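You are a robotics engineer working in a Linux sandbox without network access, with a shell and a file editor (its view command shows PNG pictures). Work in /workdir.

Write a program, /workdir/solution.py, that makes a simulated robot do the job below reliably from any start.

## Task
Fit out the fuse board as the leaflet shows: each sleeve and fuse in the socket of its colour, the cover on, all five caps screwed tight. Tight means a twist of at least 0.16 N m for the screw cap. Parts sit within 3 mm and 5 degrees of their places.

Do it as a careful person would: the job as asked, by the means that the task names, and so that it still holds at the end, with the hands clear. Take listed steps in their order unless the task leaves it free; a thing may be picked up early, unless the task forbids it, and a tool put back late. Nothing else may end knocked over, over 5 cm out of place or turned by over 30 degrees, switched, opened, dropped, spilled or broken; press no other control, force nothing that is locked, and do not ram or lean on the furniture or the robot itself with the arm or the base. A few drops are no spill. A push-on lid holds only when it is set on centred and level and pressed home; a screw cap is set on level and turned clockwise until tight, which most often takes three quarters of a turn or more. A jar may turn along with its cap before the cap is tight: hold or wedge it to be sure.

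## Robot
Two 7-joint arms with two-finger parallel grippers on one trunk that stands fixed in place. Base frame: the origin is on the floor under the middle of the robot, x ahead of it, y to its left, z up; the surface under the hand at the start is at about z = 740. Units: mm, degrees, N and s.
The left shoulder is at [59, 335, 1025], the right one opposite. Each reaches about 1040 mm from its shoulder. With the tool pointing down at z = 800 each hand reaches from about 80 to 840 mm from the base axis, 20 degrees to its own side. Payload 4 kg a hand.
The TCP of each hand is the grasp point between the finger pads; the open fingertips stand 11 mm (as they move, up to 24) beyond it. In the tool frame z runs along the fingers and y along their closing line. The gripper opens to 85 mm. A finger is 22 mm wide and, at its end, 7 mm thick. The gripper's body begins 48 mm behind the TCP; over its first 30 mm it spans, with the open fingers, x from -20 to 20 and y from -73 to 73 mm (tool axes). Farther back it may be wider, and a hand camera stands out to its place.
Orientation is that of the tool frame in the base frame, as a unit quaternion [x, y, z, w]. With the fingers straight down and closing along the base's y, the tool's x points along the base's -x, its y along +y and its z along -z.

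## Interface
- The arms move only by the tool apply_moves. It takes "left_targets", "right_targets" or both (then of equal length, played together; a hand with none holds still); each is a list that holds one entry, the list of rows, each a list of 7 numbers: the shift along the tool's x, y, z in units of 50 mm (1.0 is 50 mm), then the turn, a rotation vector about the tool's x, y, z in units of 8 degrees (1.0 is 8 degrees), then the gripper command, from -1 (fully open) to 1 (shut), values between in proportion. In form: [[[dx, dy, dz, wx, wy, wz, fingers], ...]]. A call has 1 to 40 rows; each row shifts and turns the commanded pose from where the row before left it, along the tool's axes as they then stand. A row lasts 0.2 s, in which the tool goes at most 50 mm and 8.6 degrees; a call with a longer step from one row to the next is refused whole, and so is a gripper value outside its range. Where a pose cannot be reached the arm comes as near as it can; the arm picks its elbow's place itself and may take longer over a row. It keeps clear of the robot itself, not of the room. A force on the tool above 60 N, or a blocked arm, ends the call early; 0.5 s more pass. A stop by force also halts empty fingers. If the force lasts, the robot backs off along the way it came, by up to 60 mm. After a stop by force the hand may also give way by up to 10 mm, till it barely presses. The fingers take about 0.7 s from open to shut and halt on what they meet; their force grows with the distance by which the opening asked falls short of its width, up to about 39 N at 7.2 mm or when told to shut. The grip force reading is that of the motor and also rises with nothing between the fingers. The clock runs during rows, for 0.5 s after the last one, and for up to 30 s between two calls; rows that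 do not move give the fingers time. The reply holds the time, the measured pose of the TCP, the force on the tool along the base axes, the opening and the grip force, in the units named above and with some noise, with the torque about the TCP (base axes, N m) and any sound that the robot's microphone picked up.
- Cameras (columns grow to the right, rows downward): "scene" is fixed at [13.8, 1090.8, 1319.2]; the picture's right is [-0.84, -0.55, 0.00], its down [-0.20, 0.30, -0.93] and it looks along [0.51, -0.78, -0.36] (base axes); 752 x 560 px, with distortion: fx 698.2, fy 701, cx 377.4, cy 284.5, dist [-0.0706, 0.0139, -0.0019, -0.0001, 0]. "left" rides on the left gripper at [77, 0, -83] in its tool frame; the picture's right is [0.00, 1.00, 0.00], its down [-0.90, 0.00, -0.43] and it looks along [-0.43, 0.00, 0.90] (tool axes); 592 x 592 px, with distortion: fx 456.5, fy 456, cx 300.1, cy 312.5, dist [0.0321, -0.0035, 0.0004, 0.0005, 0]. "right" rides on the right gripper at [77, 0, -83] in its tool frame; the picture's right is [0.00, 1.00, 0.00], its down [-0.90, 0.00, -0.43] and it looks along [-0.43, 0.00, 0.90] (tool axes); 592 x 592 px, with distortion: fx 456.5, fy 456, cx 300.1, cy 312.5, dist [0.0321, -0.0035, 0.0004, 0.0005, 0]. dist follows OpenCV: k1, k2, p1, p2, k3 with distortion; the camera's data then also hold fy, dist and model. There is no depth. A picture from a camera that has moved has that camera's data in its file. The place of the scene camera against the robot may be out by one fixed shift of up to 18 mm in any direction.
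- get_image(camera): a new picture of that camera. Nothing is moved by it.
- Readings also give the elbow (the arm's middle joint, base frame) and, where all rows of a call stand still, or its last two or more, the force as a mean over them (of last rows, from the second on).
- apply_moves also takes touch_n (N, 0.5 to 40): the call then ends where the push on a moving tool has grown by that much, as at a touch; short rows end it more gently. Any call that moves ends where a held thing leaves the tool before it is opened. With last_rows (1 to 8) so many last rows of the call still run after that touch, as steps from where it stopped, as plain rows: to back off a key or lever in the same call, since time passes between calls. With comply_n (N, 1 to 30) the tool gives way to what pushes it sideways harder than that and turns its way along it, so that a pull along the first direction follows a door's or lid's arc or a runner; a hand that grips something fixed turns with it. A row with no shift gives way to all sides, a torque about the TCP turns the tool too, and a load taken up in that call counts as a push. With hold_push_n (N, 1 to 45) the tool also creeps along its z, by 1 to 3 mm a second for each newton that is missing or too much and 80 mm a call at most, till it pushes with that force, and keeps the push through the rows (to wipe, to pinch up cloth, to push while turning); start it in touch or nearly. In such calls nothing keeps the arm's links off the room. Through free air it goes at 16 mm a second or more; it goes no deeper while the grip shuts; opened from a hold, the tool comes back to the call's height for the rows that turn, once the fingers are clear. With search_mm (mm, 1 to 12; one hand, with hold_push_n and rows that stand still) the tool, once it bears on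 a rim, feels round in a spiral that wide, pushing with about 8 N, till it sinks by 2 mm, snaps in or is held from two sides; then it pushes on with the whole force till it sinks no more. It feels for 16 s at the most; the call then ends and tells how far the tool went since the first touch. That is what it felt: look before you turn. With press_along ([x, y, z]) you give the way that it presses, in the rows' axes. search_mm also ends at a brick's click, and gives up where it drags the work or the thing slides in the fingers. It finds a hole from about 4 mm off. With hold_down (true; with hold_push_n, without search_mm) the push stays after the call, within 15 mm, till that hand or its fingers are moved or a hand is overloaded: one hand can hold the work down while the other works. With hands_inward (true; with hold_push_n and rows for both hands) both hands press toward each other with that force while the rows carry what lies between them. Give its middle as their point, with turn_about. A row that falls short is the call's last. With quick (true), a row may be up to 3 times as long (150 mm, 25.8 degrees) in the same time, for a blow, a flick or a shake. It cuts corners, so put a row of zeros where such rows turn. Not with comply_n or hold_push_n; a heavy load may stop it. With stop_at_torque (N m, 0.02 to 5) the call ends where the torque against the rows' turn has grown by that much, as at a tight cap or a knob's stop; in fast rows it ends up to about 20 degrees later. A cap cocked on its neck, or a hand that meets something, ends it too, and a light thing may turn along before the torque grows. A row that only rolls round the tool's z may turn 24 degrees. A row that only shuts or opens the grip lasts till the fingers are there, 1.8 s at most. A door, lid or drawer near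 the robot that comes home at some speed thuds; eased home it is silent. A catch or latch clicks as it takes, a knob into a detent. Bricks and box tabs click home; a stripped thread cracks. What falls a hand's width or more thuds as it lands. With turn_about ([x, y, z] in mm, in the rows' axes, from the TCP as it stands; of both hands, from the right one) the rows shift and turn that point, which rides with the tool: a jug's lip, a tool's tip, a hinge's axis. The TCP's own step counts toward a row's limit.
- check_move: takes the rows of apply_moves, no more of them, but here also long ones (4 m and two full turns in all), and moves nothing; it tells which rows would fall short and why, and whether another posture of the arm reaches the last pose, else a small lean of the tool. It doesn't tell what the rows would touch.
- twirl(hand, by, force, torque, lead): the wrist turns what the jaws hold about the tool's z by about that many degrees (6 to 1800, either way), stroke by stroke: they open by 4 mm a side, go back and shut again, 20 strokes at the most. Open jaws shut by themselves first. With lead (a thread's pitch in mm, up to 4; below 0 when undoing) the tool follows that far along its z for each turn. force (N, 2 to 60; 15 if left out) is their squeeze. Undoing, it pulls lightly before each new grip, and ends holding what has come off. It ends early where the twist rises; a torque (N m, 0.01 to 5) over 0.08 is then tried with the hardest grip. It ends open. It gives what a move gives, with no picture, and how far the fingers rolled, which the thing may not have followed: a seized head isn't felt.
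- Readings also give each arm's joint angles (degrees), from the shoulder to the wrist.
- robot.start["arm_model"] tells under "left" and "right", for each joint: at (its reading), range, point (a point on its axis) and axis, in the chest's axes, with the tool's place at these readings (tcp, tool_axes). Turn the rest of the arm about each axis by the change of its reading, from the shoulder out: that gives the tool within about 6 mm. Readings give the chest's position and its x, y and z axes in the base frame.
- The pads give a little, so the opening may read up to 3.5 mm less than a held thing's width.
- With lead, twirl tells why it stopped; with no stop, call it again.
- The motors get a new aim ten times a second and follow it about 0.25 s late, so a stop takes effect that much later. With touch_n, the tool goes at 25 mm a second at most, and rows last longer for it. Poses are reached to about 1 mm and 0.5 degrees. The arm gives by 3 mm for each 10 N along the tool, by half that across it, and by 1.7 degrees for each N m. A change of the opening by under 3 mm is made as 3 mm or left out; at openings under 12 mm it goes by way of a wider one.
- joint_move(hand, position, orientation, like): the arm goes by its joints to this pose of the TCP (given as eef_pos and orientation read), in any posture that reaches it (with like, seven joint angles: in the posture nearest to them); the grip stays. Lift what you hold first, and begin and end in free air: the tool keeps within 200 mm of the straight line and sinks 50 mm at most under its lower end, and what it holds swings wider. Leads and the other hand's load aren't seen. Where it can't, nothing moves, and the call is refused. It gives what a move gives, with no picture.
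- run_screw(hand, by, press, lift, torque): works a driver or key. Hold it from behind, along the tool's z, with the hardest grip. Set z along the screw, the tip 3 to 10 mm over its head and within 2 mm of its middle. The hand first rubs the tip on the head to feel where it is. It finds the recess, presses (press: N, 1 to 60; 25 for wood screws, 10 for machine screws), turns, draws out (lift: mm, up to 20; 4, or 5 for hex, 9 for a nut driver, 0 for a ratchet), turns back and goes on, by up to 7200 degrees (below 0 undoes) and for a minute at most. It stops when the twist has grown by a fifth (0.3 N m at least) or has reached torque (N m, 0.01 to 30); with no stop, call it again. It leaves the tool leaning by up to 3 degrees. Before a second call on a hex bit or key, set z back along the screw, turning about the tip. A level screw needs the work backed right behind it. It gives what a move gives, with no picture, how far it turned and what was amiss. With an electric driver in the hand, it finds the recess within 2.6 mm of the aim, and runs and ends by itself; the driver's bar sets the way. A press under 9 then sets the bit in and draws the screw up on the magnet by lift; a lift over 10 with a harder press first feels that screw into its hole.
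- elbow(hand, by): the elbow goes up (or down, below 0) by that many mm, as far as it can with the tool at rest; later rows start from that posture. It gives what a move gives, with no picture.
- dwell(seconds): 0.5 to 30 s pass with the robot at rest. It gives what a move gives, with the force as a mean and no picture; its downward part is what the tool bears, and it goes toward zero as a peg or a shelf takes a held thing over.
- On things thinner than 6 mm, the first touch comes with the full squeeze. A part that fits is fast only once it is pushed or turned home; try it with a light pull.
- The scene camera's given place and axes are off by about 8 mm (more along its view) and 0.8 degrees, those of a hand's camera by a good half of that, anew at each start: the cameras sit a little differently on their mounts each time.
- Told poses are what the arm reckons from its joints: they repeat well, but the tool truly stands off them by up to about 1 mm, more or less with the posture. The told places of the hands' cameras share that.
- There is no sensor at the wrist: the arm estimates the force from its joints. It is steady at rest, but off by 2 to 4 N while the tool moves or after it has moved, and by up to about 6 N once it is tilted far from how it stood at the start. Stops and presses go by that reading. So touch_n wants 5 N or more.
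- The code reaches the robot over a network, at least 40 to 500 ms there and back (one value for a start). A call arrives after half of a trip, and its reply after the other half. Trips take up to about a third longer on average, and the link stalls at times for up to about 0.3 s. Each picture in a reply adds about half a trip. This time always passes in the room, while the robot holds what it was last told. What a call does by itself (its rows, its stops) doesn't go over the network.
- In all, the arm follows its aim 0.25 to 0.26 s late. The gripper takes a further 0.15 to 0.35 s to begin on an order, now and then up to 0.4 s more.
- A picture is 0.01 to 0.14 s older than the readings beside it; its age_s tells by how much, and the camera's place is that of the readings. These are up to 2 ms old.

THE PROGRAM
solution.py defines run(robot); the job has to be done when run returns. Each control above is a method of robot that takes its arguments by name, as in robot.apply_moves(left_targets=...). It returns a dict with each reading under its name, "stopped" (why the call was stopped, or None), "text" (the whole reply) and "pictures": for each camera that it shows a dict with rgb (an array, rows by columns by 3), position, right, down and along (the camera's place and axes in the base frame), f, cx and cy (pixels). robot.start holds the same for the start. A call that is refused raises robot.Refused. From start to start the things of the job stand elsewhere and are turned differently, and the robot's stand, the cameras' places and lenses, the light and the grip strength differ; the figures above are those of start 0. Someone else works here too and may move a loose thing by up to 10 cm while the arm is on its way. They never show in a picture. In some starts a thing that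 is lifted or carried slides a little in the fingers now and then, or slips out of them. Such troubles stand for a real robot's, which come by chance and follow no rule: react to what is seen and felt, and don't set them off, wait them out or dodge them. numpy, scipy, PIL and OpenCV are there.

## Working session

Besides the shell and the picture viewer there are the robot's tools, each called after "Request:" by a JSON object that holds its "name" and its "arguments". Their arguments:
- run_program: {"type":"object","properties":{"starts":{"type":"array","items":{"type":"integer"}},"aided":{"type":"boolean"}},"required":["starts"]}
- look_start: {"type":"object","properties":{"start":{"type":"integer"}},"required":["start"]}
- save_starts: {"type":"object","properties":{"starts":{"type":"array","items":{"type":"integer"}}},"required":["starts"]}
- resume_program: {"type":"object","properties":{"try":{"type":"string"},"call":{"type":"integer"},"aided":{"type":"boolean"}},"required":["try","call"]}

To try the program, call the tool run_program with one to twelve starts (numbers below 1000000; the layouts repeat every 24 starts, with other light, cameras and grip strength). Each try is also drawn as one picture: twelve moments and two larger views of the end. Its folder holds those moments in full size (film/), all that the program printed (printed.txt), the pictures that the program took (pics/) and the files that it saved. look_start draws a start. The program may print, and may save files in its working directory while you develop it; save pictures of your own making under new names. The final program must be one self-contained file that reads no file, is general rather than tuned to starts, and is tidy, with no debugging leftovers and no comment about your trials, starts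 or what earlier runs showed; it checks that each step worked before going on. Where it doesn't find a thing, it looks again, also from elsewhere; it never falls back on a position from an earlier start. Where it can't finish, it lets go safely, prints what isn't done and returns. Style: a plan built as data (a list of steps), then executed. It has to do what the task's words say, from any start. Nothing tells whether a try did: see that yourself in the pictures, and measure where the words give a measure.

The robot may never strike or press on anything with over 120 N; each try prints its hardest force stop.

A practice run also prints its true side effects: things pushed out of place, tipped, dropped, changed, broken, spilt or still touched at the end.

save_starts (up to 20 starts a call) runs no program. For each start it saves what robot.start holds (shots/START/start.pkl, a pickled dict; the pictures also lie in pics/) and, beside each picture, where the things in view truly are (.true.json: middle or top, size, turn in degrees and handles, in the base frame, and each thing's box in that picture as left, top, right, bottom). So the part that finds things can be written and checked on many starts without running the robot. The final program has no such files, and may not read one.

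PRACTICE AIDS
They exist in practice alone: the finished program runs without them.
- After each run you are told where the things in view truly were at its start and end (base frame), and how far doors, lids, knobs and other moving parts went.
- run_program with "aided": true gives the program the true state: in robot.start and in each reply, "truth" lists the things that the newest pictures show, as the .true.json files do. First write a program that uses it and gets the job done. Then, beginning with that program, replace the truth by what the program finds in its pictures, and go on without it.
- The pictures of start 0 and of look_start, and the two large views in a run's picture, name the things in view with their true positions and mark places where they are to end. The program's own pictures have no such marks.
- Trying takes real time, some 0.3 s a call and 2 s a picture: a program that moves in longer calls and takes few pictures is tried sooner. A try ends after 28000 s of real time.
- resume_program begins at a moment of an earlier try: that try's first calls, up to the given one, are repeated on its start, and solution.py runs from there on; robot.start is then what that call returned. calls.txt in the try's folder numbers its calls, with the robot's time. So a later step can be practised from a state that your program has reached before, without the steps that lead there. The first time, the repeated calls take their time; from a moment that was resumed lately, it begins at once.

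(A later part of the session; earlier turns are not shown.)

```bash
cd /workdir; cat src/a_base.py src/b_arm.py
```

```text
"""Fit out a fuse board: gauge sleeves, cover, fuses and screw caps, in the leaflet's order.

Lengths are in mm and angles in degrees, in the robot's base frame unless said otherwise.
"""
import itertools
from contextlib import suppress
from dataclasses import dataclass, replace
from functools import lru_cache

import cv2
import numpy as np
from scipy import ndimage
from scipy.optimize import least_squares
from scipy.spatial.transform import Rotation

TABLE = 740.0
AREA = np.array([[200.0, -760.0], [1160.0, 760.0]])     # the part of the table that is watched
UP = np.array([0.0, 0.0, 1.0])
LEVEL = np.eye(3)[:2]


class Trouble(Exception):
    """Something did not go as intended; the text says what."""


def turn(vector):
    """The rotation matrix of a rotation vector."""
    return Rotation.from_rotvec(vector, degrees=True).as_matrix()


def turn_vector(matrix):
    return Rotation.from_matrix(matrix).as_rotvec(degrees=True)


def norm(vector):
    return np.linalg.norm(vector, axis=-1)


def unit(vector):
    return vector / np.maximum(norm(vector), 1e-9)[..., None]


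def wrap(angle):
    return (angle + 180.0) % 360.0 - 180.0


def heading(angle):
    """The level unit vector that points at this angle."""
    angle = np.radians(angle)
    return np.stack([np.cos(angle), np.sin(angle), 0.0 * angle], -1)


def bearing(vector):
    return float(np.degrees(np.arctan2(vector[1], vector[0])))


def angle_between(a, b):
    return float(np.degrees(np.arccos(np.clip(a @ b, -1.0, 1.0))))


def box(x, y, z):
    """The corners of a box with these ranges."""
    return np.array(list(itertools.product(x, y, z)), float)


def circle(radius, count, z=0.0):
    return radius * heading((np.arange(count) + 0.5) * 360.0 / count) + UP * z


# --------------------------------------------------------------------------- the gripper

OPEN = 85.0
PAD = 11.0          # half a finger's width


def fingertip(width):
    """How far the fingertips stand beyond the TCP at this opening."""
    return 11.0 + 0.95 * (np.sqrt(57.15 ** 2 - (max(width, 21.0) / 2 - 4.9) ** 2) - 43.0)


def finger_boxes(width):
    """The x, y and z ranges, in the tool frame, of the boxes that the two fingers fill."""
    inner, tip = width / 2, fingertip(width)
    one = [((-PAD, PAD), (inner, inner + 7), (tip - 38, tip)),
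           ((-8, 8), (inner + 7, inner + 14), (tip - 40, tip - 4)),
           ((-19, 19), (min(inner + 4, 20), inner + 22), (tip - 60, tip - 38)),
           ((-15, 15), (inner + 22, inner + 33), (tip - 70, tip - 41))]
    return one + [(x, (-y[1], -y[0]), z) for x, y, z in one]


def box_points(boxes, spacing):
    """Points all over the faces of boxes that are given by their ranges."""
    grids = [box(*(np.linspace(low, high, int((high - low) // spacing) + 2) for low, high in ranges))
             for ranges in boxes]
    return np.vstack([grid[((grid == grid.min(0)) | (grid == grid.max(0))).any(1)] for grid in grids])


@lru_cache(maxsize=None)
def finger_points(*widths):
    return box_points([ranges for width in widths for ranges in finger_boxes(width)], 8.0)


BODY = np.vstack([      # points on the gripper's body, its camera and the wrist
    box_points([((-22, 22), (-45, 45), (-100, -46)), ((-17, 17), (-75, 75), (-90, -57)),
                ((-56, -30), (-19, 19), (-119, -79)), ((66, 100), (-24, 24), (-116, -76)),
                ((30, 80), (-48, 48), (-190, -110))], 16.0),
    *(circle(47.0, 16, z) for z in np.arange(-98.0, -330.0, -20.0))])


@dataclass
class Pose:
    """A tool pose whose closing line is level.

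    At tilt 0 the fingers point down and the camera stands out toward yaw; a positive tilt
    swings the fingers toward yaw.
    """
    pos: np.ndarray
    yaw: float
    tilt: float = 0.0

    @property
    def rot(self):
        cy, sy = np.cos(np.radians(self.yaw)), np.sin(np.radians(self.yaw))
        ct, st = np.cos(np.radians(self.tilt)), np.sin(np.radians(self.tilt))
        return np.array([[cy * ct, sy, cy * st], [sy * ct, -cy, sy * st], [st, 0.0, -ct]])

    @staticmethod
    def of(pos, rot):
        return Pose(np.array(pos, float), bearing([-rot[1, 1], rot[0, 1]]), bearing([-rot[2, 2], rot[2, 0]]))

    def carries(self, points):
        return self.pos + points @ self.rot.T

    def moved(self, shift):
        return replace(self, pos=self.pos + shift)

    def at_height(self, z):
        return replace(self, pos=np.array([self.pos[0], self.pos[1], z]))


class Terrain:
    """How high things stand on the table, as maps in which they are widened by each of MARGINS."""
    MARGINS = (2, 5, 10)
    LOOSE = TABLE + 56.0        # a loose part that was put somewhere unseen stays below this

    def __init__(self, solids):
        self.maps = np.full((len(self.MARGINS), *(AREA[1] - AREA[0]).astype(int)), TABLE, np.float32)
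        for points in sorted(solids, key=lambda points: points[:, 2].max()):
            hull = cv2.convexHull(np.rint(points[:, :2] - AREA[0])[:, ::-1].astype(np.int32))
            for heights, margin in zip(self.maps, self.MARGINS):
                cv2.fillConvexPoly(heights, hull, float(points[:, 2].max()))
                cv2.polylines(heights, [hull], True, float(points[:, 2].max()), 2 * margin)

    def heights(self, points):
        x, y = np.clip((points[:, :2] - AREA[0] + 0.5).astype(int), 0, np.array(self.maps.shape[1:]) - 1).T
        return self.maps[:, x, y]

    def headroom(self, points, floor=TABLE):
        """By how much these points clear each of the maps."""
        return (points[:, 2] - np.maximum(self.heights(points), floor)).min(1)


# ------------------------------------------------------------------------------ the arms

ELBOW_UP = [0, 30, 0, 85, 0, 65, 0]
JOINT_LIMITS = np.array([[-165, -118, -110, 16, -125, -113, -168], [165, 118, 110, 143, 125, 113, 168]])
UPPER_ARM, FOREARM, WRIST = 420.8, 314.4, 309.5


class Arm:
    """The geometry of one arm, to foresee what it reaches and how it follows a path."""

    def __init__(self, start, side):
        model = start["arm_model"][side]
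        self.rest, self.axes = np.array(model["at"]), unit(np.array(model["axis"]))
        self.points = np.array(model["point"]) + start["chest position"]
        self.tcp = np.array(model["tcp"]) + start["chest position"]
        self.tool = Rotation.from_quat(start[side + "_orientation"]).as_matrix()
        self.shoulder = self.points[1]
        side_sign = np.sign(self.shoulder[1])
        self.home = Pose(np.array([480.0, 620.0 * side_sign, 980.0]), 20.0 * side_sign)

    def outward(self, pos):
        return bearing(pos - self.shoulder)

    def roll(self, pose):
        """How far the tool is turned away from the direction in which the arm reaches out."""
        return wrap(pose.yaw - self.outward(pose.pos))

    def strain(self, pose):
        """How awkward a pose is with the elbow up: from 0 (easy) to over 1 (out of reach)."""
        along = pose.rot[:, 2]
        reach = pose.pos - WRIST * along - self.shoulder
        distance = norm(reach)
        if not 290.0 < distance < 724.0:
            return 9.0
        ahead = (UPPER_ARM ** 2 - FOREARM ** 2 + distance ** 2) / (2 * distance)
        raised = unit(UP - reach * reach[2] / distance ** 2)
        elbow = ahead * reach / distance + np.sqrt(UPPER_ARM ** 2 - ahead ** 2) * raised
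        bend = angle_between(unit(reach - elbow), along)
        return max((distance - 600.0) / 125.0, (400.0 - distance) / 115.0, (bend - 60.0) / 52.0,
                   (abs(self.roll(pose)) - 60.0) / 120.0, 0.0)

    def forward(self, joints):
        """The tool's position and rotation, and their rates per joint (in metres and radians)."""
        rot, shift, points, axes = np.eye(3), np.zeros(3), [], []
        for point, axis, step in zip(self.points, self.axes, turn(self.axes * (joints - self.rest)[:, None])):
            points.append(rot @ point + shift)
            axes.append(rot @ axis)
            rot = rot @ step
            shift = points[-1] - rot @ point
        pos = rot @ self.tcp + shift
        return pos, rot @ self.tool, np.vstack([np.cross(axes, pos - points).T / 1000.0, np.transpose(axes)])

    def follow(self, joints, poses):
        """The joints after these poses, by least motion; None if one would whip round or reach its limit."""
        low, high = np.minimum(JOINT_LIMITS[0], joints - 1.0), np.maximum(JOINT_LIMITS[1], joints + 1.0)
        for pose in poses:
            before = joints
            for share in (0.5, 1.0, 1.0):
                pos, rot, rates = self.forward(joints)
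                gap = np.append((pose.pos - pos) / 1000.0, np.radians(turn_vector(pose.rot @ rot.T)))
                step = rates.T @ np.linalg.solve(rates @ rates.T + 1e-5 * np.eye(6), gap)
                joints = joints + share * np.degrees(step)
            if norm(gap) > 0.02 or np.abs(joints - before).max() > 24.0 or ((joints < low) | (joints > high)).any():
                return None
        return joints

    def track(self, waypoints, step=40.0):
        """Poses, one a row, on straight lines through the waypoints; the wrist never turns past its back."""
        poses = []
        for start, end in zip(waypoints, waypoints[1:]):
            yaw = self.roll(end) - self.roll(start) + wrap(self.outward(end.pos) - self.outward(start.pos))
            tilt, shift = end.tilt - start.tilt, end.pos - start.pos
            count = int(np.ceil(max(norm(shift) / step, np.hypot(yaw, tilt) / min(step, 7.5)) - 1e-6))
            poses += [Pose(start.pos + shift * k / count, start.yaw + yaw * k / count, start.tilt + tilt * k / count)
                      for k in range(1, count + 1)]
        return poses or waypoints[-1:]

    def ways_out(self, pose):
        """Ways from a pose to easier ones: none, stood upright, or squared up and then stood upright."""
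        out = self.outward(pose.pos)
        easy = self.shoulder + heading(out) * np.clip(norm((pose.pos - self.shoulder)[:2]), 470.0, 600.0)
        return [[pose], [pose, Pose(easy, pose.yaw)], [pose, replace(pose, yaw=out), Pose(easy, out)]]

    def route(self, joints, start, goal, terrain, width, load=()):
        """Poses that lead to the goal over the top of things, and the joints then; None if there is no way.

        A load is carried no higher than it has to be.
        """
        bulk = np.vstack([BODY, finger_points(round(width)), *load])
        ways = sorted(itertools.product(self.ways_out(start), self.ways_out(goal)), key=lambda way: len(sum(way, [])))
        for first, last in ways:
            level = [pose.at_height(0.0) for pose in first + last[::-1]]
            level = level[:1] + self.track(level, 32.0)
            lowest = [10.0 - terrain.headroom(pose.carries(bulk), terrain.LOOSE)[-1] for pose in level]
            needed = np.maximum(lowest, np.linspace(start.pos[2], goal.pos[2], len(level)))
            rows = np.arange(len(level))
            heights = (needed - 25.0 * np.maximum(np.abs(rows - rows[:, None]) - 1, 0)).max(1)
            for extra in ((0.0,) if len(load) else (0.0, 70.0)) if max(lowest) < TABLE + 270.0 else ():
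                across = list(map(Pose.at_height, level, heights + extra))
                poses = self.track([start, across[0]]) + across[1:] + self.track([across[-1], goal])
                after = self.follow(joints, poses)
                if after is not None:
                    return poses, after
        return None


class Hand:
    """One arm at work: its readings, the pose it was last told, its moves and its camera."""

    def __init__(self, robot, side):
        self.robot, self.side, self.arm = robot, side, Arm(robot.start, side)
        self.opening = OPEN
        self.mount = np.zeros(6)    # how the camera sits off its told place: shift and turn
        self.bias = np.zeros(3)     # how the arm stands off its told place
        self.gains = np.ones(3)     # the camera's white balance
        self.aim = np.zeros(3), np.eye(3)       # the commanded position and rotation
        self.take(robot.start)
        self.home_joints = self.joints
        self.camera_at = (robot.start["pictures"][side]["position"] - self.pos) @ self.rot

    def order(self, control, **arguments):
        try:
            return getattr(self.robot, control)(**arguments)
        except self.robot.Refused as refusal:
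            raise Trouble(f"{control} was refused: {refusal}") from None

    def take(self, reply, aim=None):
        """Note the readings. They also stand in for the commanded pose where that is off them."""
        self.reply = reply
        self.pos = reply[self.side + "_eef_pos"] + self.bias
        self.rot = Rotation.from_quat(reply[self.side + "_orientation"]).as_matrix()
        self.joints = np.array(reply[self.side + "_joint angles"])
        self.width = reply[self.side + "_grip_width"]
        pos, rot = (aim.pos, aim.rot) if aim else (self.pos, self.aim[1])
        self.aim = (pos if norm(pos - self.pos) < 3.0 else self.pos,
                    rot if norm(turn_vector(rot.T @ self.rot)) < 1.0 else self.rot)

    def is_at(self, pose, slack):
        return norm(pose.pos - self.pos) < slack and norm(turn_vector(pose.rot.T @ self.rot)) < slack / 2

    @property
    def pose(self):
        return Pose.of(*self.aim)

    def rows(self, poses):
        pos, rot = self.aim
        fingers = float(np.clip(1.0 - 2 * self.opening / OPEN, -1.0, 1.0))
        rows = []
        for pose in poses:
            shift, spin = rot.T @ (pose.pos - pos), turn_vector(rot.T @ pose.rot)
            rows.append([*(shift / 50.0).tolist(), *(spin / 8.0).tolist(), fingers])
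            pos, rot = pose.pos, pose.rot
        return rows

    def play(self, poses, **options):
        """Go through these poses, one a row. Gives the reason if the move was stopped."""
        for first in range(0, len(poses), 40):
            part = poses[first:first + 40]
            reply = self.order("apply_moves", **{self.side + "_targets": [self.rows(part)]}, **options)
            self.take(reply, None if reply["stopped"] else part[-1])
            if reply["stopped"]:
                return reply["stopped"]
            if not self.is_at(part[-1], 30.0):
                raise Trouble(f"the {self.side} arm fell short")
        return None

    def go(self, poses):
        """Go through these poses in free air and come to rest."""
        stopped = self.play(poses + poses[-1:] * 2)
        if not stopped and not self.is_at(poses[-1], 3.0):
            stopped = self.play(self.arm.track([self.pose, poses[-1]]) + poses[-1:] * 2)
        if stopped or not self.is_at(poses[-1], 6.0):
            raise Trouble(f"the {self.side} arm did not get there: {stopped or 'it fell short'}")

    def move(self, *waypoints, step=40.0):
        self.go(self.arm.track([self.pose, *waypoints], step))

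    def travel(self, goal, terrain, load=()):
        """Go to the goal over the top of things. A load is given as points in the tool frame."""
        route = self.arm.route(self.joints, self.pose, goal, terrain, self.width, load)
        if route is None and not len(load):
            self.park(terrain)
            route = self.arm.route(self.joints, self.pose, goal, terrain, self.width)
        if route is None:
            raise Trouble(f"the {self.side} arm has no way there")
        self.go(route[0])

    def joints_at(self, goal, terrain, width):
        """The joints that the empty hand would come to at the goal, from here or from home; or None."""
        route = (self.arm.route(self.joints, self.pose, goal, terrain, width)
                 or self.arm.route(self.home_joints, self.arm.home, goal, terrain, width))
        return route[1] if route else None

    def park(self, terrain):
        """Take the empty hand out of the way and leave the arm in its natural posture."""
        home = self.arm.home
        if not self.is_at(home, 10.0):
            route = self.arm.route(self.joints, self.pose, home, terrain, self.width)
            if route:
                self.go(route[0])
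            elif self.pos[2] < home.pos[2] - 30.0:
                back = heading(self.arm.outward(self.pos)) * max(norm((self.pos - self.arm.shoulder)[:2]) - 600.0, 0.0)
                self.move(self.pose.moved(UP * 70.0), self.pose.at_height(home.pos[2]).moved(-back))
        if not self.is_at(home, 10.0) or np.abs(self.joints[[2, 4]]).max() > 30.0:
            self.reposture()
        self.home_joints = self.joints

    def feel(self, goal, force=6.0, step=2.0):
        """Creep toward the goal till something is touched. Gives whether it was."""
        return bool(self.play(self.arm.track([self.pose, goal], step), touch_n=force))

    def settle(self, pose):
        """Come to rest at a pose and make up for what the arm lags behind it. Gives that lag."""
        self.play([pose] * 2)
        lag = pose.pos - self.pos
        self.play([pose.moved(lag)] * 3)
        return lag

    def wriggle(self):
        """Press down lightly and feel round till the held thing drops into its hole."""
        self.play([self.pose] * 3, hold_push_n=8.0, search_mm=4.0, press_along=(-UP @ self.rot).tolist())
        self.take(self.reply)

    def twirl(self, by, torque):
        """Turn what is between the fingers along its thread. Gives the reason if it was stopped."""
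        self.take(self.order("twirl", hand=self.side, by=by, force=15.0, torque=torque, lead=np.sign(by) * LEAD))
        return self.reply["stopped"]

    def grip(self, opening):
        self.opening = opening
        self.play([self.pose] * 3)

    def reposture(self):
        """Go home by the joints, ending with the elbow up and the wrist unwound if there is a way to that."""
        home = self.arm.home
        pose = {"position": (home.pos - self.bias).tolist(),
                "orientation": Rotation.from_matrix(home.rot).as_quat().tolist()}
        for _ in range(3):
            with suppress(Trouble):
                self.take(self.order("joint_move", hand=self.side, like=ELBOW_UP, **pose), home)
                break
        if not self.is_at(home, 10.0):
            raise Trouble(f"the {self.side} arm has no way home")

    def look(self):
        return View(self.order("get_image", camera=self.side)["pictures"][self.side], self)
```

```bash
cd /workdir; cat src/c_view.py src/d_board.py
```

```text
# ------------------------------------------------------------------------------ pictures

COLOURS = ("green", "red", "grey", "blue", "yellow")
TINTS = COLOURS + ("white", "brass", "black", "wood", "table")


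def ramp(value, zero, one):
    return np.clip((value - zero) / (one - zero), 0.0, 1.0)


def tint_maps(rgb):
    """How well each pixel matches each of TINTS, from 0 to 255."""
    hue, _, value = cv2.split(cv2.cvtColor(rgb, cv2.COLOR_RGB2HSV))
    vivid = (value - rgb.min(-1)) / (value + 8.0)

    def near(centre, spread):
        return ramp(np.abs(wrap(hue - centre)), spread + 8, spread)

    table = near(207, 10) * ramp(vivid, 0.1, 0.15) * ramp(vivid, 0.48, 0.4)
    level = value / (np.median(value[table > 0.5]) if table.mean() > 0.02 else 150.0)
    maps = {"green": near(131, 22) * ramp(vivid, 0.12, 0.3),
            "red": near(1, 12) * ramp(vivid, 0.2, 0.45),
            "grey": ramp(vivid, 0.17, 0.09) * ramp(level, 1.5, 1.25) * ramp(level, 0.1, 0.25),
            "blue": near(221, 11) * ramp(vivid, 0.38, 0.52),
            "yellow": near(55, 12) * ramp(vivid, 0.25, 0.45),
            "white": ramp(vivid, 0.28, 0.14) * ramp(level, 0.6, 1.0) * (1.0 - table),
            "brass": near(44, 14) * ramp(vivid, 0.25, 0.5),
            "black": np.maximum(ramp(level, 0.6, 0.4), 0.35 * ramp(vivid, 0.4, 0.3)) * (1.0 - table),
            "wood": near(43, 14) * ramp(vivid, 0.14, 0.26) * ramp(level, 0.6, 0.9),
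            "table": table}
    return np.stack([(255 * maps[tint]).astype(np.uint8) for tint in TINTS], -1)


class View:
    """One picture of a hand's camera, with the place it was taken from."""

    def __init__(self, picture, hand):
        self.hand, self.raw = hand, picture["rgb"]
        self.size = np.array(self.raw.shape[1::-1])
        left, _, right = np.linalg.svd(np.array([picture["right"], picture["down"], picture["along"]]).T)
        self.told_pos, self.told_rot = hand.pos - hand.bias + hand.rot @ hand.camera_at, left @ right
        self.focal = np.array([picture["f"], picture["fy"]])
        self.centre = np.array([picture["cx"], picture["cy"]])
        self.lens = picture["dist"]
        self.fingers = [hand.pos + box(*ranges) @ hand.rot.T for ranges in finger_boxes(hand.width)]
        self.develop()

    def place(self, mount, bias):
        self.eye = self.told_pos + bias + self.told_rot @ mount[:3]
        self.rot = self.told_rot @ turn(mount[3:])

    def develop(self):
        """Apply what is known of the camera by now."""
        self.place(self.hand.mount, self.hand.bias)
        self.tints = tint_maps(self.softened(0.7))
        self.slopes = {}
        self.unmask()

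    def softened(self, blur):
        gains = np.float32(self.hand.gains)
        return cv2.GaussianBlur(np.minimum(self.raw * gains, 255 * gains.min()), (0, 0), blur)

    def unmask(self, fingers=True):
        """Start the record of what hides what: for each pixel, the height up to which things are hidden."""
        self.hidden = np.zeros(self.raw.shape[:2], np.uint16)
        for corners in self.fingers if fingers else ():
            self.mask(corners, 9999, grow=6)

    def mask(self, points, height, grow=0):
        ahead = points[(points - self.eye) @ self.rot[:, 2] > 12.0]
        if len(ahead) > 2:
            patch = np.zeros(self.hidden.shape, np.uint8)
            hull = cv2.convexHull(np.clip(self.project(ahead), -8000, 8000).round().astype(np.int32))
            cv2.fillConvexPoly(patch, hull, 1)
            cv2.polylines(patch, [hull], True, int(grow >= 0), 1 + 2 * abs(grow))
            np.maximum(self.hidden, np.uint16(height), out=self.hidden, where=patch > 0)

    def project(self, points):
        local = (points - self.eye) @ self.rot
        depth = np.maximum(local[..., 2], 1.0)
        x, y = local[..., 0] / depth, local[..., 1] / depth
        k1, k2, p1, p2 = self.lens[:4]
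        r2 = np.minimum(x * x + y * y, 2.0)
        radial = 1.0 + r2 * (k1 + k2 * r2) + 2 * p1 * y + 2 * p2 * x
        return np.stack([x * radial + p2 * r2, y * radial + p1 * r2], -1) * self.focal + self.centre

    def pixels(self, points):
        """The rows and columns that show these points, and whether they are in sight."""
        spots = np.rint(self.project(points)).astype(np.int32)
        inside = np.clip(spots, 3, self.size - 4)
        rows, columns = inside[..., 1], inside[..., 0]
        return rows, columns, (inside == spots).all(-1) & (self.hidden[rows, columns] < points[..., 2])

    def covers(self, points, radius):
        """Whether balls around these points reach into the picture."""
        local = (points - self.eye) @ self.rot
        return np.abs(local[..., :2]).max(-1) < 0.68 * local[..., 2] + radius

    def normals(self, points, tangents):
        along = unit(self.project(points + 0.3 * tangents) - self.project(points))
        return np.stack([-along[..., 1], along[..., 0]], -1)

    def scale(self, point):
        """Pixels per mm at this point."""
        return self.focal[0] / max((point - self.eye) @ self.rot[:, 2], 60.0)

    def slope(self, rows, columns, blur):
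        """The colour gradient's tensor at these pixels and this blur, in contrast across the edge."""
        blur = 2 ** round(np.log2(max(blur, 1.0)))
        if blur not in self.slopes:
            soft = self.softened(blur)
            gain = 0.31 * np.hypot(blur, 1.0) / (soft.max(-1, keepdims=True) + 50.0)
            gx, gy = ((cv2.Sobel(soft, -1, *order) * gain)[blur // 2::blur, blur // 2::blur]
                      for order in ((1, 0), (0, 1)))
            self.slopes[blur] = np.stack([gx * gx, gx * gy, gy * gy]).mean(-1).astype(np.float16)
        tensor = self.slopes[blur]
        last_row, last_column = np.array(tensor.shape[1:]) - 1
        return np.float32(tensor[:, np.minimum(rows // blur, last_row), np.minimum(columns // blur, last_column)])

    def edge_support(self, points, tangents, blur):
        """How clearly (0 to 1) an edge runs along each tangent, and whether its point is in sight."""
        rows, columns, seen = self.pixels(points)
        xx, xy, yy = self.slope(rows, columns, blur)
        nx, ny = np.moveaxis(self.normals(points, tangents), -1, 0)
        across = np.abs(nx * nx * xx + 2 * nx * ny * xy + ny * ny * yy)
        contrast = np.maximum(np.sqrt(across) - 1.2 * np.sqrt(np.abs(xx + yy - across)), 0.0)
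        return contrast ** 2 / (contrast ** 2 + 0.08 ** 2), seen

    def snap(self, points, tangents, reach, keys=None):
        """Find the edges nearest to these points: their pixels, their normals and which were found.

        A key weighs red, green and blue such that the sum rises outward across that edge.
        """
        spots, normals = self.project(points), self.normals(points, tangents)
        steps = np.arange(-reach - 1.0, reach + 1.1, 0.25)
        line = (spots[:, None] + steps[:, None] * normals[:, None]).astype(np.float32)
        colours = cv2.remap(np.float32(self.raw), line, None, cv2.INTER_LINEAR, borderMode=cv2.BORDER_REPLICATE)
        jumps, steps = colours[:, 8:] - colours[:, :-8], steps[4:-4]
        strength = norm(jumps) / 1.7 if keys is None else (jumps * keys[:, None]).sum(-1)
        best = (strength * (1.0 - 0.5 * (steps / reach) ** 2)).argmax(1)
        peak = strength[np.arange(len(best)), best]
        weight = np.maximum(strength - 0.6 * peak[:, None], 0) * (np.abs(steps - steps[best, None]) < 1.6)
        offset = (weight * steps).sum(1) / (weight.sum(1) + 1e-6)
        found = self.pixels(points)[2] & (peak > 7.0) & (best > 0) & (best < len(steps) - 1)
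        return spots + offset[:, None] * normals, normals, found

    def plan_view(self, grid, tint):
        """One tint at the points of a grid; NaN where they are out of sight."""
        rows, columns, seen = self.pixels(grid)
        return np.where(seen, self.tints[rows, columns, TINTS.index(tint)] / 255.0, np.nan)


def fit_edges(views, outline, guess, slack, reaches):
    """Adjust the values so that outline(values, view) lies on the edges in the views.

    outline gives points, tangents, which of them can be seen, and keys (see View.snap).
    slack tells how far each value is thought to be from the guess at most.
    """
    values = guess = np.array(guess, float)
    for reach in reaches:
        marks = []
        for view in views:
            points, tangents, visible, keys = outline(values, view)
            spots, normals, found = view.snap(points, tangents, reach, keys)
            marks.append((view, spots, normals, found & (visible > 0)))

        def misses(trial):
            gaps = []
            for view, spots, normals, found in marks:
                points = outline(trial, view)[0]
                gaps.append(((view.project(points) - spots) * normals).sum(1)[found])
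            return np.concatenate(gaps + [(trial - guess) / slack * 0.3])

        values = least_squares(misses, values, loss="cauchy", f_scale=max(reach / 4, 0.5), x_scale=slack,
                               diff_step=1e-6, max_nfev=15).x
    return values


# ----------------------------------------------------------------------------- the board

PITCH = 60.0                        # from socket to socket; COLOURS is their order from the left
PLATE, COLLAR, RIM = 10.2, 25.9, 35.9       # heights over the table: label, white collar, brass ring
PATCH_X, PATCH_SIZE = -40.75, np.array([12.4, 52.8])
RING = 16.04


def table_grid(height, step, around=(0.0, 0.0), reach=np.inf):
    """A level grid of points at this height over the table."""
    ranges = np.clip(np.array(around[:2]) + [[-reach], [reach]], *AREA).T
    x, y = np.meshgrid(*(np.arange(low, high, step) for low, high in ranges), indexing="ij")
    return np.stack([x, y, np.full_like(x, TABLE + height)], -1)


def blobs(mask, grid):
    """The outlines, in mm, of the patches in a mask on a grid."""
    outlines, _ = cv2.findContours(mask.astype(np.uint8), cv2.RETR_EXTERNAL, cv2.CHAIN_APPROX_NONE)
    return [grid[outline[:, 0, 1], outline[:, 0, 0], :2].astype(np.float32) for outline in outlines]


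def rectangle(outline):
    """The middle, the direction of the long side, the length and the width of an outline."""
    middle, (first, second), angle = cv2.minAreaRect(outline)
    return np.array(middle), angle + (0 if first > second else 90), max(first, second), min(first, second)


@dataclass
class Board:
    """The middle socket's place on the table, and the direction from the labels to the sockets."""
    x: float
    y: float
    yaw: float

    def at(self, local):
        return np.asarray(local, float) @ turn(UP * self.yaw).T + [self.x, self.y, TABLE]

    @staticmethod
    def offset(colour):
        return (2 - COLOURS.index(colour)) * PITCH

    def socket(self, colour, height=0.0):
        return self.at([0.0, self.offset(colour), height])

    def patch(self, colour):
        return self.at([PATCH_X, self.offset(colour), PLATE])

    def solids(self):
        """The lugs, the plate, the plinth and the sockets."""
        parts = [box((-31, -6), (-186, 186), (0, 5)), box((-80, 43), (-165, 165), (0, PLATE)),
                 box((-23, 23), (-147, 147), (PLATE, 16.5))]
        for colour in COLOURS:
            middle = [0.0, self.offset(colour), 0.0]
            parts += [middle + np.vstack([circle(radius, 16, low), circle(radius, 16, high)])
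                      for radius, low, high in ((19.0, 16.5, COLLAR), (RING, COLLAR, RIM))]
        return [self.at(part) for part in parts]


def board_marks():
    """Edges of the bare board in its own frame: points, outward directions, keys and facing.

    Facing is 1 for an edge that shows on its far side only, -1 on its near side, else 0.
    """
    keys = {"green": (1, 0, 0), "red": (0, 1, 0), "grey": (0, 1, 0), "blue": (1, 0, 0), "yellow": (0, 0, 1)}
    marks = []
    for colour in COLOURS:
        socket = np.array([0.0, Board.offset(colour), 0.0])
        for out in heading(np.arange(0.0, 360.0, 90.0)):
            along = np.cross(UP, out)
            half, length = np.abs(out[:2]) @ PATCH_SIZE / 2, np.abs(along[:2]) @ PATCH_SIZE
            for shift in np.linspace(-0.35, 0.35, int(length // 8) + 3) * length:
                marks.append((socket + [PATCH_X, 0, PLATE] + out * half + along * shift, out, keys[colour], 0))
        for out in heading(np.arange(0.0, 360.0, 30.0)):
            marks.append((socket + UP * RIM + out * RING, out, (-0.75, 0, 1), 1))
            marks.append((socket + UP * COLLAR + out * RING, out, (-0.75, 0, 1), -1))
    return [np.array(column, float) for column in zip(*marks)]


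def label_patches(view):
    """The coloured patches of the label that a view shows whole: colour, pixel and the board they imply."""
    grid, found = table_grid(PLATE, 1.5, view.eye, 450.0), []
    for colour in ("green", "red", "blue", "yellow"):
        for outline in blobs(view.plan_view(grid, colour) > 0.5, grid):
            middle, direction, length, width = rectangle(outline)
            if abs(length - PATCH_SIZE[1]) < 5.0 and abs(width - PATCH_SIZE[0]) < 4.0:
                yaw = direction % 180.0 - 90.0
                x, y = middle - Board(0.0, 0.0, yaw).patch(colour)[:2]
                found.append((colour, view.project(np.append(middle, TABLE + PLATE)), (x, y, yaw)))
    return found


def find_board(views):
    """The board's rough place, by the vote of its label's patches."""
    votes = np.array([vote for view in views for _, _, vote in label_patches(view)]).reshape(-1, 3)
    agreeing = max((votes[norm(votes - vote) < 25.0] for vote in votes), key=len, default=[])
    if len(agreeing) < 3:
        raise Trouble("the board is nowhere to be seen")
    return Board(*np.median(agreeing, 0))


def calibrate(hands, views, rough):
    """Find the board's exact place together with each camera's mount and white balance."""
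    def unpack(values, view):
        errors = values[3:].reshape(-1, 8)[hands.index(view.hand)]
        view.place(errors[:6], np.append(errors[6:], 0.0))
        return Board(*values[:3])

    def patch_misses(values):
        gaps = [(values - guess) / slack]
        for view, colour, pixel in patches:
            middle = unpack(values, view).patch(colour)
            gaps.append(view.project(middle) - pixel)
        return np.concatenate(gaps)

    def outline(values, view):
        board = unpack(values, view)
        points, outward = board.at(local), out @ turn(UP * board.yaw).T
        away = (unit(points - view.eye) * outward).sum(1)
        return points, np.cross(UP, outward), (facing == 0) | (facing * away > 0.03), keys

    local, out, keys, facing = board_marks()
    guess = np.array([rough.x, rough.y, rough.yaw] + [0.0] * 8 * len(hands))
    slack = np.array([30.0, 30.0, 10.0] + ([8.0] * 3 + [1.0] * 3 + [0.3, 0.3]) * len(hands))
    patches = [(view, colour, pixel) for view in views for colour, pixel, vote in label_patches(view)
               if norm(vote - guess[:3]) < 30.0]
    values = least_squares(patch_misses, guess, loss="soft_l1", x_scale=slack).x
    values = fit_edges(views, outline, values, slack, (6, 4, 2, 2))
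    board = Board(*values[:3])
    for hand, errors in zip(hands, values[3:].reshape(-1, 8)):
        gaps, greys = [], []
        for view in (view for view in views if view.hand is hand):
            points, tangents, visible, _ = outline(values, view)
            spots, _, found = view.snap(points, tangents, 4, keys)
            gaps += norm(spots - view.project(points))[found & visible].tolist()
            rows, columns, seen = view.pixels(board.patch("grey") + np.mgrid[-3:4, -18:19, 0:1].reshape(3, -1).T)
            greys += view.raw[rows[seen], columns[seen]].tolist()
        if len(gaps) < 200 or np.median(gaps) > 0.8 or not greys:
            raise Trouble(f"the {hand.side} camera could not be matched to the board")
        grey = np.array(greys, float) + 1.0
        hand.mount, hand.bias = errors[:6], np.append(errors[6:], 0.0)
        hand.gains = np.median(grey.mean(1, keepdims=True) / grey, 0)
        hand.take(hand.reply)
    for view in views:
        view.develop()
    return board
```

```bash
cd /workdir; cat src/e_shapes.py src/f_world.py
```

```text
# ---------------------------------------------------------------------- how things look

ELEVATIONS = np.arange(-90.0, 91.0, 5.0)
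SURE = 0.35         # a match that needs no rival to be tried


def line(start, end, count):
    """Points along a straight edge, each with the stretch of the edge that it stands for."""
    stretch = (np.array(end, float) - start) / count
    return [(start + stretch * (k + 0.5), stretch) for k in range(count)]


def hoop(middle, axis, radius):
    """The same for a circular edge around the x or the z axis."""
    spokes = np.roll(circle(radius, 16), axis[0], 1)
    return [(middle + spoke, np.cross(axis, spoke) * np.pi / 8) for spoke in spokes]


class Shape:
    """A kind of thing: its edges, points of a known tint, and the solids it fills.

    They are given in its own frame, which has z along the thing's axis and x upward. A shape's
    pose is a position and an axis; the poses in which it can rest are (height, axes) pairs.
    """
    likenesses = (0.0,)     # the shifts along its axis that leave most of it looking the same

    def __init__(self, edges, paints, solids, rests, grain):
        self.points, self.stretches = (np.array(column, float) for column in zip(*sum(edges, [])))
        self.lines = np.repeat(np.eye(len(edges)), [len(edge) for edge in edges], 0)
        self.spots = np.array([spot for spot, _ in paints], float)
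        self.tints = np.array([TINTS.index(tint) for _, tint in paints])
        self.groups = self.tints[:, None] == np.unique(self.tints)
        self.solids, self.rests = solids, rests
        self.grain = grain      # the step in which it is sought
        self.reach = norm(self.points).max()

    def frame(self, axis, front=UP):
        front = front + [1e-4, 0.0, 0.0]
        front = unit(front - axis * (front * axis).sum(-1, keepdims=True))
        return np.stack([front, np.cross(axis, front), axis], -2)

    def bodies(self, pos, axis, up=UP):
        return [pos + solid @ self.frame(axis, up) for solid in self.solids]

    def edges(self, pos, axis, eye):
        """Points on the edges, their tangents, and how much of each shows from the eye."""
        frame = self.frame(axis)
        points = pos[..., None, :] + self.points @ frame
        shares = norm(self.stretches) / norm(self.stretches).sum()
        return points, unit(self.stretches) @ frame, np.broadcast_to(shares, points.shape[:-1])

    def paints(self, pos, axis, eye):
        """The tinted points, and how much of each shows from the eye."""
        spots = pos[..., None, :] + self.spots @ self.frame(axis)
        return spots, np.full(spots.shape[:-1], 1.0 / len(self.spots))


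class Round(Shape):
    """A turned part, with its middle as origin; its frame's x turns toward whoever looks at it.

    The profile runs from foot to top and the rings show as edges; both hold (height, radius).
    Bands are (height, radius, tint, upward part of the surface's normal).
    """

    def __init__(self, profile, rings, bands, rests, grain):
        heights, radii = np.array(profile, float).T
        self.length, self.radius = heights[-1], radii.max()
        half = self.length / 2
        self.outline = heights - half, radii
        edges = [hoop(UP * (z - half), (0, 0, 1), r) for z, r in rings]
        edges += [line([0, side * r0, z0 - half], [0, side * r1, z1 - half], int(z1 - z0) // 3)
                  for (z0, r0), (z1, r1) in zip(profile, profile[1:]) for side in (-1, 1) if z1 - z0 > 4]
        paints = [(spot, tint) for z, r, tint, _ in bands for spot in circle(r, 8, z - half)]
        normals = np.vstack([circle(np.sqrt(1.0 - up ** 2), 8, up) for *_, up in bands])
        solid = np.vstack([circle(r, 16, z - half) for z, r in profile])
        ways = {"upright": (half, UP[None]), "inverted": (half, -UP[None]),
                "lying": (self.radius, heading(np.arange(0.0, 360.0, 20.0)))}
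        super().__init__(edges, paints, [solid], [ways[rest] for rest in rests], grain)
        self.flanks = np.abs(self.points[:, 1]) * self.lines[:, len(rings):].any(1)
        self.edge_shares = self.shares(self.points, lambda rays: norm(np.cross(rays, self.stretches)))
        self.paint_shares = self.shares(self.spots, lambda rays: np.maximum((rays * normals).sum(1) - 0.2, 0.0))

    def shares(self, points, weigh):
        """For each of ELEVATIONS, each point's share in what an eye there sees."""
        table = []
        for level, up, _ in heading(ELEVATIONS):
            rays = unit(200.0 * np.array([level, 0.0, up]) - points)
            sight = points[:, None] + np.arange(1.0, 60.0)[:, None] * rays[:, None]
            inside = norm(sight[..., :2]) < np.interp(sight[..., 2], *self.outline, left=0, right=0) - 0.4
            weights = weigh(rays) * ~inside.any(1)
            table.append(weights / max(weights.sum(), 1e-6))
        return np.array(table)

    def seen_from(self, pos, axis, eye):
        elevation = np.degrees(np.arcsin(np.clip((unit(eye - pos) * axis).sum(-1), -1.0, 1.0)))
        return self.frame(axis, eye - pos), np.rint((elevation + 90.0) / 5.0).astype(int)

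    def edges(self, pos, axis, eye):
        frame, level = self.seen_from(pos, axis, eye)
        near = np.minimum(self.flanks / (norm(np.cross(eye - pos, axis))[..., None] + 1.0), 0.5)
        bulge = (1.0 / np.sqrt(1.0 - near ** 2) - 1.0) * self.points[:, 1]
        points = pos[..., None, :] + self.points @ frame + bulge[..., None] * frame[..., None, 1, :]
        return points, unit(self.stretches) @ frame, self.edge_shares[level]

    def paints(self, pos, axis, eye):
        frame, level = self.seen_from(pos, axis, eye)
        return pos[..., None, :] + self.spots @ frame, self.paint_shares[level]


class Bar(Shape):
    """A level bar with its middle as origin, and holes in its top: (place along it, radius)."""

    def __init__(self, length, width, height, tint, holes=()):
        self.length, self.radius, self.top = length, width / 2, height / 2
        if holes:
            self.likenesses = (0.0, PITCH, -PITCH)
        corners = box([self.top], [-width / 2, width / 2], [-length / 2, length / 2])
        edges = [line(corners[start], corners[end], count)
                 for start, end, count in ((0, 1, 24), (2, 3, 24), (0, 2, 6), (1, 3, 6))]
        edges += [hoop([self.top, 0, place], (1, 0, 0), radius) for place, radius in holes]
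        spots = box([self.top], [-0.38 * width, 0.38 * width], np.linspace(-0.47, 0.47, 16) * length)
        paints = [(spot, tint) for spot in spots]
        solid = box([-self.top, self.top], [-width / 2, width / 2], [-length / 2, length / 2])
        super().__init__(edges, paints, [solid], [(self.top, heading(np.arange(0.0, 180.0, 4.0)))], 6.0)


def leaflet():
    """A card that stands like a tent and faces the robot; the origin is the middle of its front foot."""
    half, face, slope = 210.3, np.array([0.866, 0.5, 0.0]), 0.577
    edges = [line(-half * UP, half * UP, 20)] + [line(end * UP, end * UP + 120 * face, 6) for end in (-half, half)]
    paints = [(face * up + UP * along, "white") for up in (12, 40) for along in np.linspace(-200, 200, 9)]
    paints += [([-4, -15, along], "table") for along in np.linspace(-200, 200, 9)]
    solids = [box([back / slope, min((back + 15) / slope, 270)], [back, 310 - back], [-half, half])
              for back in range(0, 151, 15)]
    return Shape(edges, paints, solids, [(4.0, heading(np.arange(50.0, 131.0, 4.0)))], 10.0)


def tip_radius(colour):
    return 3.0 + COLOURS.index(colour)


def sleeve(colour):
    mouth = tip_radius(colour) + 1.8
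    brim = (mouth + 10.75) / 2
    return Round([(0, 10.75), (19, 10.75)], [(0, 10.75), (0, mouth - 1.2), (19, 10.75), (19, mouth), (18.9, mouth - 1.2)],
                 [(19, brim, colour, 1), (0, brim, colour, -1), (6, 10.75, colour, 0), (14, 10.75, colour, 0)],
                 ("upright", "lying"), 3.0)


def fuse(colour):
    tip = tip_radius(colour)
    return Round([(0, tip), (15, tip), (15.1, 8.5), (16.5, 10.5), (44, 10.5), (47.5, 7.5), (50, 7)],
                 [(0, tip), (16.3, 10.3), (32, 10.5), (43.7, 10.5), (50, 7), (50, 4.5)],
                 [(50, 2.0, colour, 1), (36.5, 10.5, colour, 0), (40.5, 10.5, colour, 0),
                  (45.7, 9.0, "white", 0.65), (19, 10.5, "white", 0), (31, 10.5, "white", 0)],
                 ("upright", "lying", "inverted"), 3.0)


CAP = Round([(0, 13.3), (16, 13.3), (16.1, 15.5), (18, 17), (45, 17), (50, 13.9)],
            [(0, 13.3), (16.3, 16.5), (50, 13.9), (50, 5.7)],
            [(4, 13.3, "brass", 0), (11, 13.3, "brass", 0), (22, 17, "white", 0), (32, 17, "white", 0),
             (42, 17, "white", 0), (50, 10, "white", 1)],
            ("lying", "upright", "inverted"), 5.0)
COVER = Bar(302.0, 54.0, 24.0, "black", [(Board.offset(colour), 17.7) for colour in COLOURS])
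RACK = Bar(249.0, 48.0, 22.0, "wood")


def tint_match(shape, pos, axis, views):
    """How well (0 to 1) the views show the shape's tints at each of these poses."""
    sums, counts, due = np.zeros((3, len(pos), shape.groups.shape[1]))
    for view in views:
        near = np.flatnonzero(view.covers(pos, shape.reach))
        spots, shares = shape.paints(pos[near], axis[near], view.eye)
        rows, columns, seen = view.pixels(spots)
        sums[near] += (shares * seen * view.tints[rows, columns, shape.tints] / 255.0) @ shape.groups
        counts[near] += (shares * seen) @ shape.groups
        due[near] = np.maximum(due[near], shares @ shape.groups)
    return np.prod((sums + 0.005) / (counts + 0.1 * due + 0.01), 1) ** (1.0 / shape.groups.shape[1])


def edge_match(shape, pos, axis, views, blur=0.0):
    """How well (0 to 1) the views show each and all of the shape's edges at each pose, and how much they see."""
    sums, counts = np.zeros((2, len(pos), shape.lines.shape[1]))
    for view in views:
        near = np.flatnonzero(view.covers(pos, shape.reach))
        if len(near):
            points, tangents, shares = shape.edges(pos[near], axis[near], view.eye)
            support, seen = view.edge_support(points, tangents, max(blur, 0.6) * view.scale(pos[near[0]]))
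            sums[near] += (shares * seen * support) @ shape.lines
            counts[near] += (shares * seen) @ shape.lines
    seen = counts.sum(1) + 1e-6
    logs = np.log(0.08 + 0.92 * sums / (counts + 1e-6))
    return np.exp((counts * logs).sum(1) / seen) * seen / (seen + 0.15), seen


def spread(pos, axis, shifts, spin, moves):
    """All poses that come of these ones by each move: multiples of two shifts and of one turn."""
    return ((pos[:, None] + moves[:, :2] @ shifts).reshape(-1, 3),
            np.einsum("mij,nj->nmi", turn(moves[:, 2:] * spin), axis).reshape(-1, 3))


def climb(shape, pos, axis, score, plane):
    """The best score and pose near these poses, by ever finer steps in a plane and turns within it."""
    pivot = np.cross(*plane)
    moves = box((-1, 0, 1), (-1, 0, 1), (-1, 0, 1) if abs(axis[0] @ pivot) < 0.7 else (0,))
    for step, kept in zip(shape.grain / np.array([2.0, 4.0, 8.0]), (12, 4, 2)):
        best = np.argsort(-score(pos, axis, step))[:kept]
        pos, axis = spread(pos[best], axis[best], plane * step, pivot * 80.0 * step / shape.reach, moves)
    scores = score(pos, axis, 0.0)
    return scores.max(), pos[scores.argmax()], axis[scores.argmax()]


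def search(shape, cells, views):
    """The best match of a shape that rests on one of these points: score, position and axis."""
    def score(pos, axis, blur):
        return np.sqrt(tint_match(shape, pos, axis, views)) * edge_match(shape, pos, axis, views, blur)[0] ** 2

    found = [(0.0, None, None)]
    for height, axes in shape.rests:
        places = cells + UP * height
        tints = np.array([tint_match(shape, places, np.broadcast_to(axis, places.shape), views) for axis in axes])
        which, where = np.unravel_index(np.argsort(-tints, None)[:600], tints.shape)
        if tints.max(initial=0.0) > 0.2:
            found.append(climb(shape, places[where], axes[which], score, LEVEL))
        if found[-1][0] > SURE:
            break
    return max(found, key=lambda match: match[0])


def fit_pose(shape, pos, axis, views, shifts, turns, reach):
    """Lay a shape on the edges in the views by moving it along shifts and about turns.

    The length of each shift and turn tells how far off the pose may be that way.
    """
    shifts, turns = np.reshape(shifts, (-1, 3)), np.reshape(turns, (-1, 3))

    def pose(values):
        return pos + values[:len(shifts)] @ shifts, turn(values[len(shifts):] @ turns) @ axis

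    def outline(values, view):
        points, tangents, shares = shape.edges(*pose(values), view.eye)
        return points, tangents, shares > 0.12 * shares.max(), None

    views = [view for view in views if view.covers(pos, shape.reach)]
    count = len(shifts) + len(turns)
    return pose(fit_edges(views, outline, np.zeros(count), np.ones(count), (reach, 2.5, 1.5)))


def fit_held(shape, pos, axis, view, tool):
    """The pose of a part that was last known in this one, between fingers that have these axes.

    It can only have slid and turned in the plane of the pads. A shift along the line of sight
    hardly shows, so that is believed only if it makes the outline fit clearly better.
    """
    def score(pos, axis):
        return edge_match(shape, pos, axis, [view])[0]

    def refined(pos, axis, shifts, doubt):
        pos, axis = fit_pose(shape, pos, axis, [view], shifts, [2.0 * closing, 0.5 * UP], 6.0)
        return score(pos[None], axis[None])[0] - doubt, pos, axis

    view.unmask(fingers=False)
    closing, sight = tool[:, 1], unit(pos - view.eye)
    across = np.cross(sight, closing)
    fits = [(0.3, pos, axis), refined(pos, axis, [across, closing], 0.0), refined(pos, axis, tool.T, 0.1)]
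    if max(fit[0] for fit in fits) < 0.4:
        slides = box(range(-17, 18), range(-4, 5), range(-5, 6))
        places, axes = spread(pos[None], axis[None], np.array([0.7 * across, 3.0 * sight]), 4.0 * closing, slides)
        lengthwise = pos + np.arange(-30.0, 31.0)[:, None] * axis
        places, axes = np.vstack([places, lengthwise]), np.vstack([axes, np.broadcast_to(axis, lengthwise.shape)])
        best = np.argmax(score(places, axes) - 0.004 * norm(places - pos) - 0.3 * norm(axes - axis))
        fits.append(refined(places[best], axes[best], tool.T, 0.1))
    return max(fits, key=lambda fit: fit[0])[1:]


# ------------------------------------------------------------------ what is on the table

@dataclass
class Handling:
    """Where a kind of part is taken, measured along its axis from its middle; the first choices are the best."""
    flank: tuple        # the stretch that is as wide as the part
    levels: tuple       # the point that the fingers aim at
    depths: tuple       # how far the fingertips go past that point


HANDLING = {"sleeve": Handling((-9.5, 9.5), (7.5, 2.0), (4.0, 1.0)),
            "cover": Handling((-75.0, 75.0), (0.0, 30.0, -30.0, 60.0, -60.0), (4.0, 0.0)),
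            "fuse": Handling((-8.0, 19.0), (11.0, 5.0), (10.0, 6.0, 2.0)),
            "cap": Handling((-7.0, 20.0), (8.0, 14.0, 0.0), (11.0, 6.0))}


@dataclass(eq=False)
class Thing:
    """One thing; its position is None while it is not known where it is."""
    kind: str
    shape: Shape
    colour: str = None
    pos: np.ndarray = None
    axis: np.ndarray = None
    fitted: bool = False

    def suits(self, kind, colour):
        return self.kind == kind and self.colour in (colour, None)

    def bodies(self):
        return [] if self.pos is None else self.shape.bodies(self.pos, self.axis)


class World:
    """The board and the things around it, kept up to date from pictures."""
    FOUND, STILL_THERE, IN_SEAT = 0.27, 0.42, 0.43      # the least scores that count as seeing a thing

    def __init__(self, board, views):
        self.board = board
        grid = table_grid(0.0, 6.0)
        bare = np.any([view.plan_view(grid, "table") > 0.5 for view in views], 0)
        self.top = cv2.convexHull(max(blobs(ndimage.binary_opening(bare, iterations=3), grid), key=cv2.contourArea))
        plain_last = sorted(COLOURS, key=lambda colour: colour == "grey")
        self.leaflet, self.rack = Thing("leaflet", leaflet()), Thing("rack", RACK)
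        self.cover = Thing("cover", COVER)
        self.caps = [Thing("cap", CAP) for _ in COLOURS]
        self.fuses = {colour: Thing("fuse", fuse(colour), colour) for colour in plain_last}
        self.sleeves = {colour: Thing("sleeve", sleeve(colour), colour) for colour in plain_last}
        self.things = [self.leaflet, self.rack, self.cover, *self.caps, *self.fuses.values(), *self.sleeves.values()]

    def solids(self, things):
        return self.board.solids() + [body for thing in things for body in thing.bodies()]

    def terrain(self, but=None):
        return Terrain(self.solids(thing for thing in self.things if thing is not but))

    def lost(self):
        return [thing for thing in self.things if thing.pos is None]

    @staticmethod
    def hide(views, solids, above=3.0):
        """Blank out these solids in the views, for all that is not this much above them."""
        for view, solid in itertools.product(views, solids):
            if view.covers(solid.mean(0), norm(solid - solid.mean(0)).max()):
                view.mask(solid, solid[:, 2].max() + above, grow=2)

    def likely_cells(self, shape, views):
        """Points on the table, or on what is fixed to it, near which the views show a shape's main tint."""
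        grid = table_grid(shape.rests[0][0], shape.grain)
        tinted = np.zeros(grid.shape[:2], bool)
        for view in views:
            near = view.covers(grid, 0.0)
            tinted[near] |= view.plan_view(grid[near], TINTS[shape.tints[0]]) > 0.4
        cells = grid[ndimage.binary_dilation(tinted, iterations=int(np.ceil(12.0 / shape.grain)))]
        cells = cells[np.array([cv2.pointPolygonTest(self.top, cell[:2], True) for cell in cells]) > 12.0]
        ground = Terrain(self.solids(thing for thing in self.things if thing.fitted or thing is self.rack))
        cells[:, 2] = ground.heights(cells)[0]
        return cells

    def check(self, thing, views):
        """Measure a thing again if the views show its place; it is lost if it is not there."""
        def match(pos, axis):
            return edge_match(thing.shape, pos[None], axis[None], views)

        views = [view for view in views if view.scale(thing.pos) > 0.9]
        known = thing.pos, thing.axis
        if match(*known)[1] > 0.4:
            reach = min(3.0 * max(view.scale(thing.pos) for view in views), 9.0)
            measured = fit_pose(thing.shape, *known, views, 3.0 * LEVEL, 3.0 * UP, reach)
            best = measured if match(*measured)[0] > match(*known)[0] - 0.02 else known
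            thing.pos, thing.axis = best if match(*best)[0] > self.STILL_THERE else (None, None)

    def observe(self, views):
        """Check the things that the views should show, then look in them for those that are lost."""
        self.hide(views, self.solids(thing for thing in self.things if thing.fitted))
        for thing in self.things:
            if thing.pos is not None and not thing.fitted:
                if thing is not self.leaflet:
                    self.check(thing, views)
                self.hide(views, thing.bodies())
        for thing in self.lost():
            score, pos, axis = search(thing.shape, self.likely_cells(thing.shape, views), views)
            if score > self.FOUND:
                thing.pos, thing.axis = fit_pose(thing.shape, pos, axis, views, 3.0 * LEVEL, 3.0 * UP, 3.0)
                self.hide(views, thing.bodies())

    def offset_from(self, place, part, view):
        """How far from a seat the view shows a part that sits in it or on it; None if it is not there."""
        self.hide([view], self.solids(thing for thing in self.things if thing.fitted and thing is not part), -1.0)
        near = box((-0.6, 0.0, 0.6), (-0.6, 0.0, 0.6), np.arange(-4.0, 20.0, 0.5))
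        shifts = np.vstack([near + along * place.axis for along in part.shape.likenesses])
        scores = edge_match(part.shape, place.pos + shifts, np.broadcast_to(place.axis, shifts.shape), [view])[0]
        return shifts[scores.argmax()] if scores.max() > self.IN_SEAT else None
```

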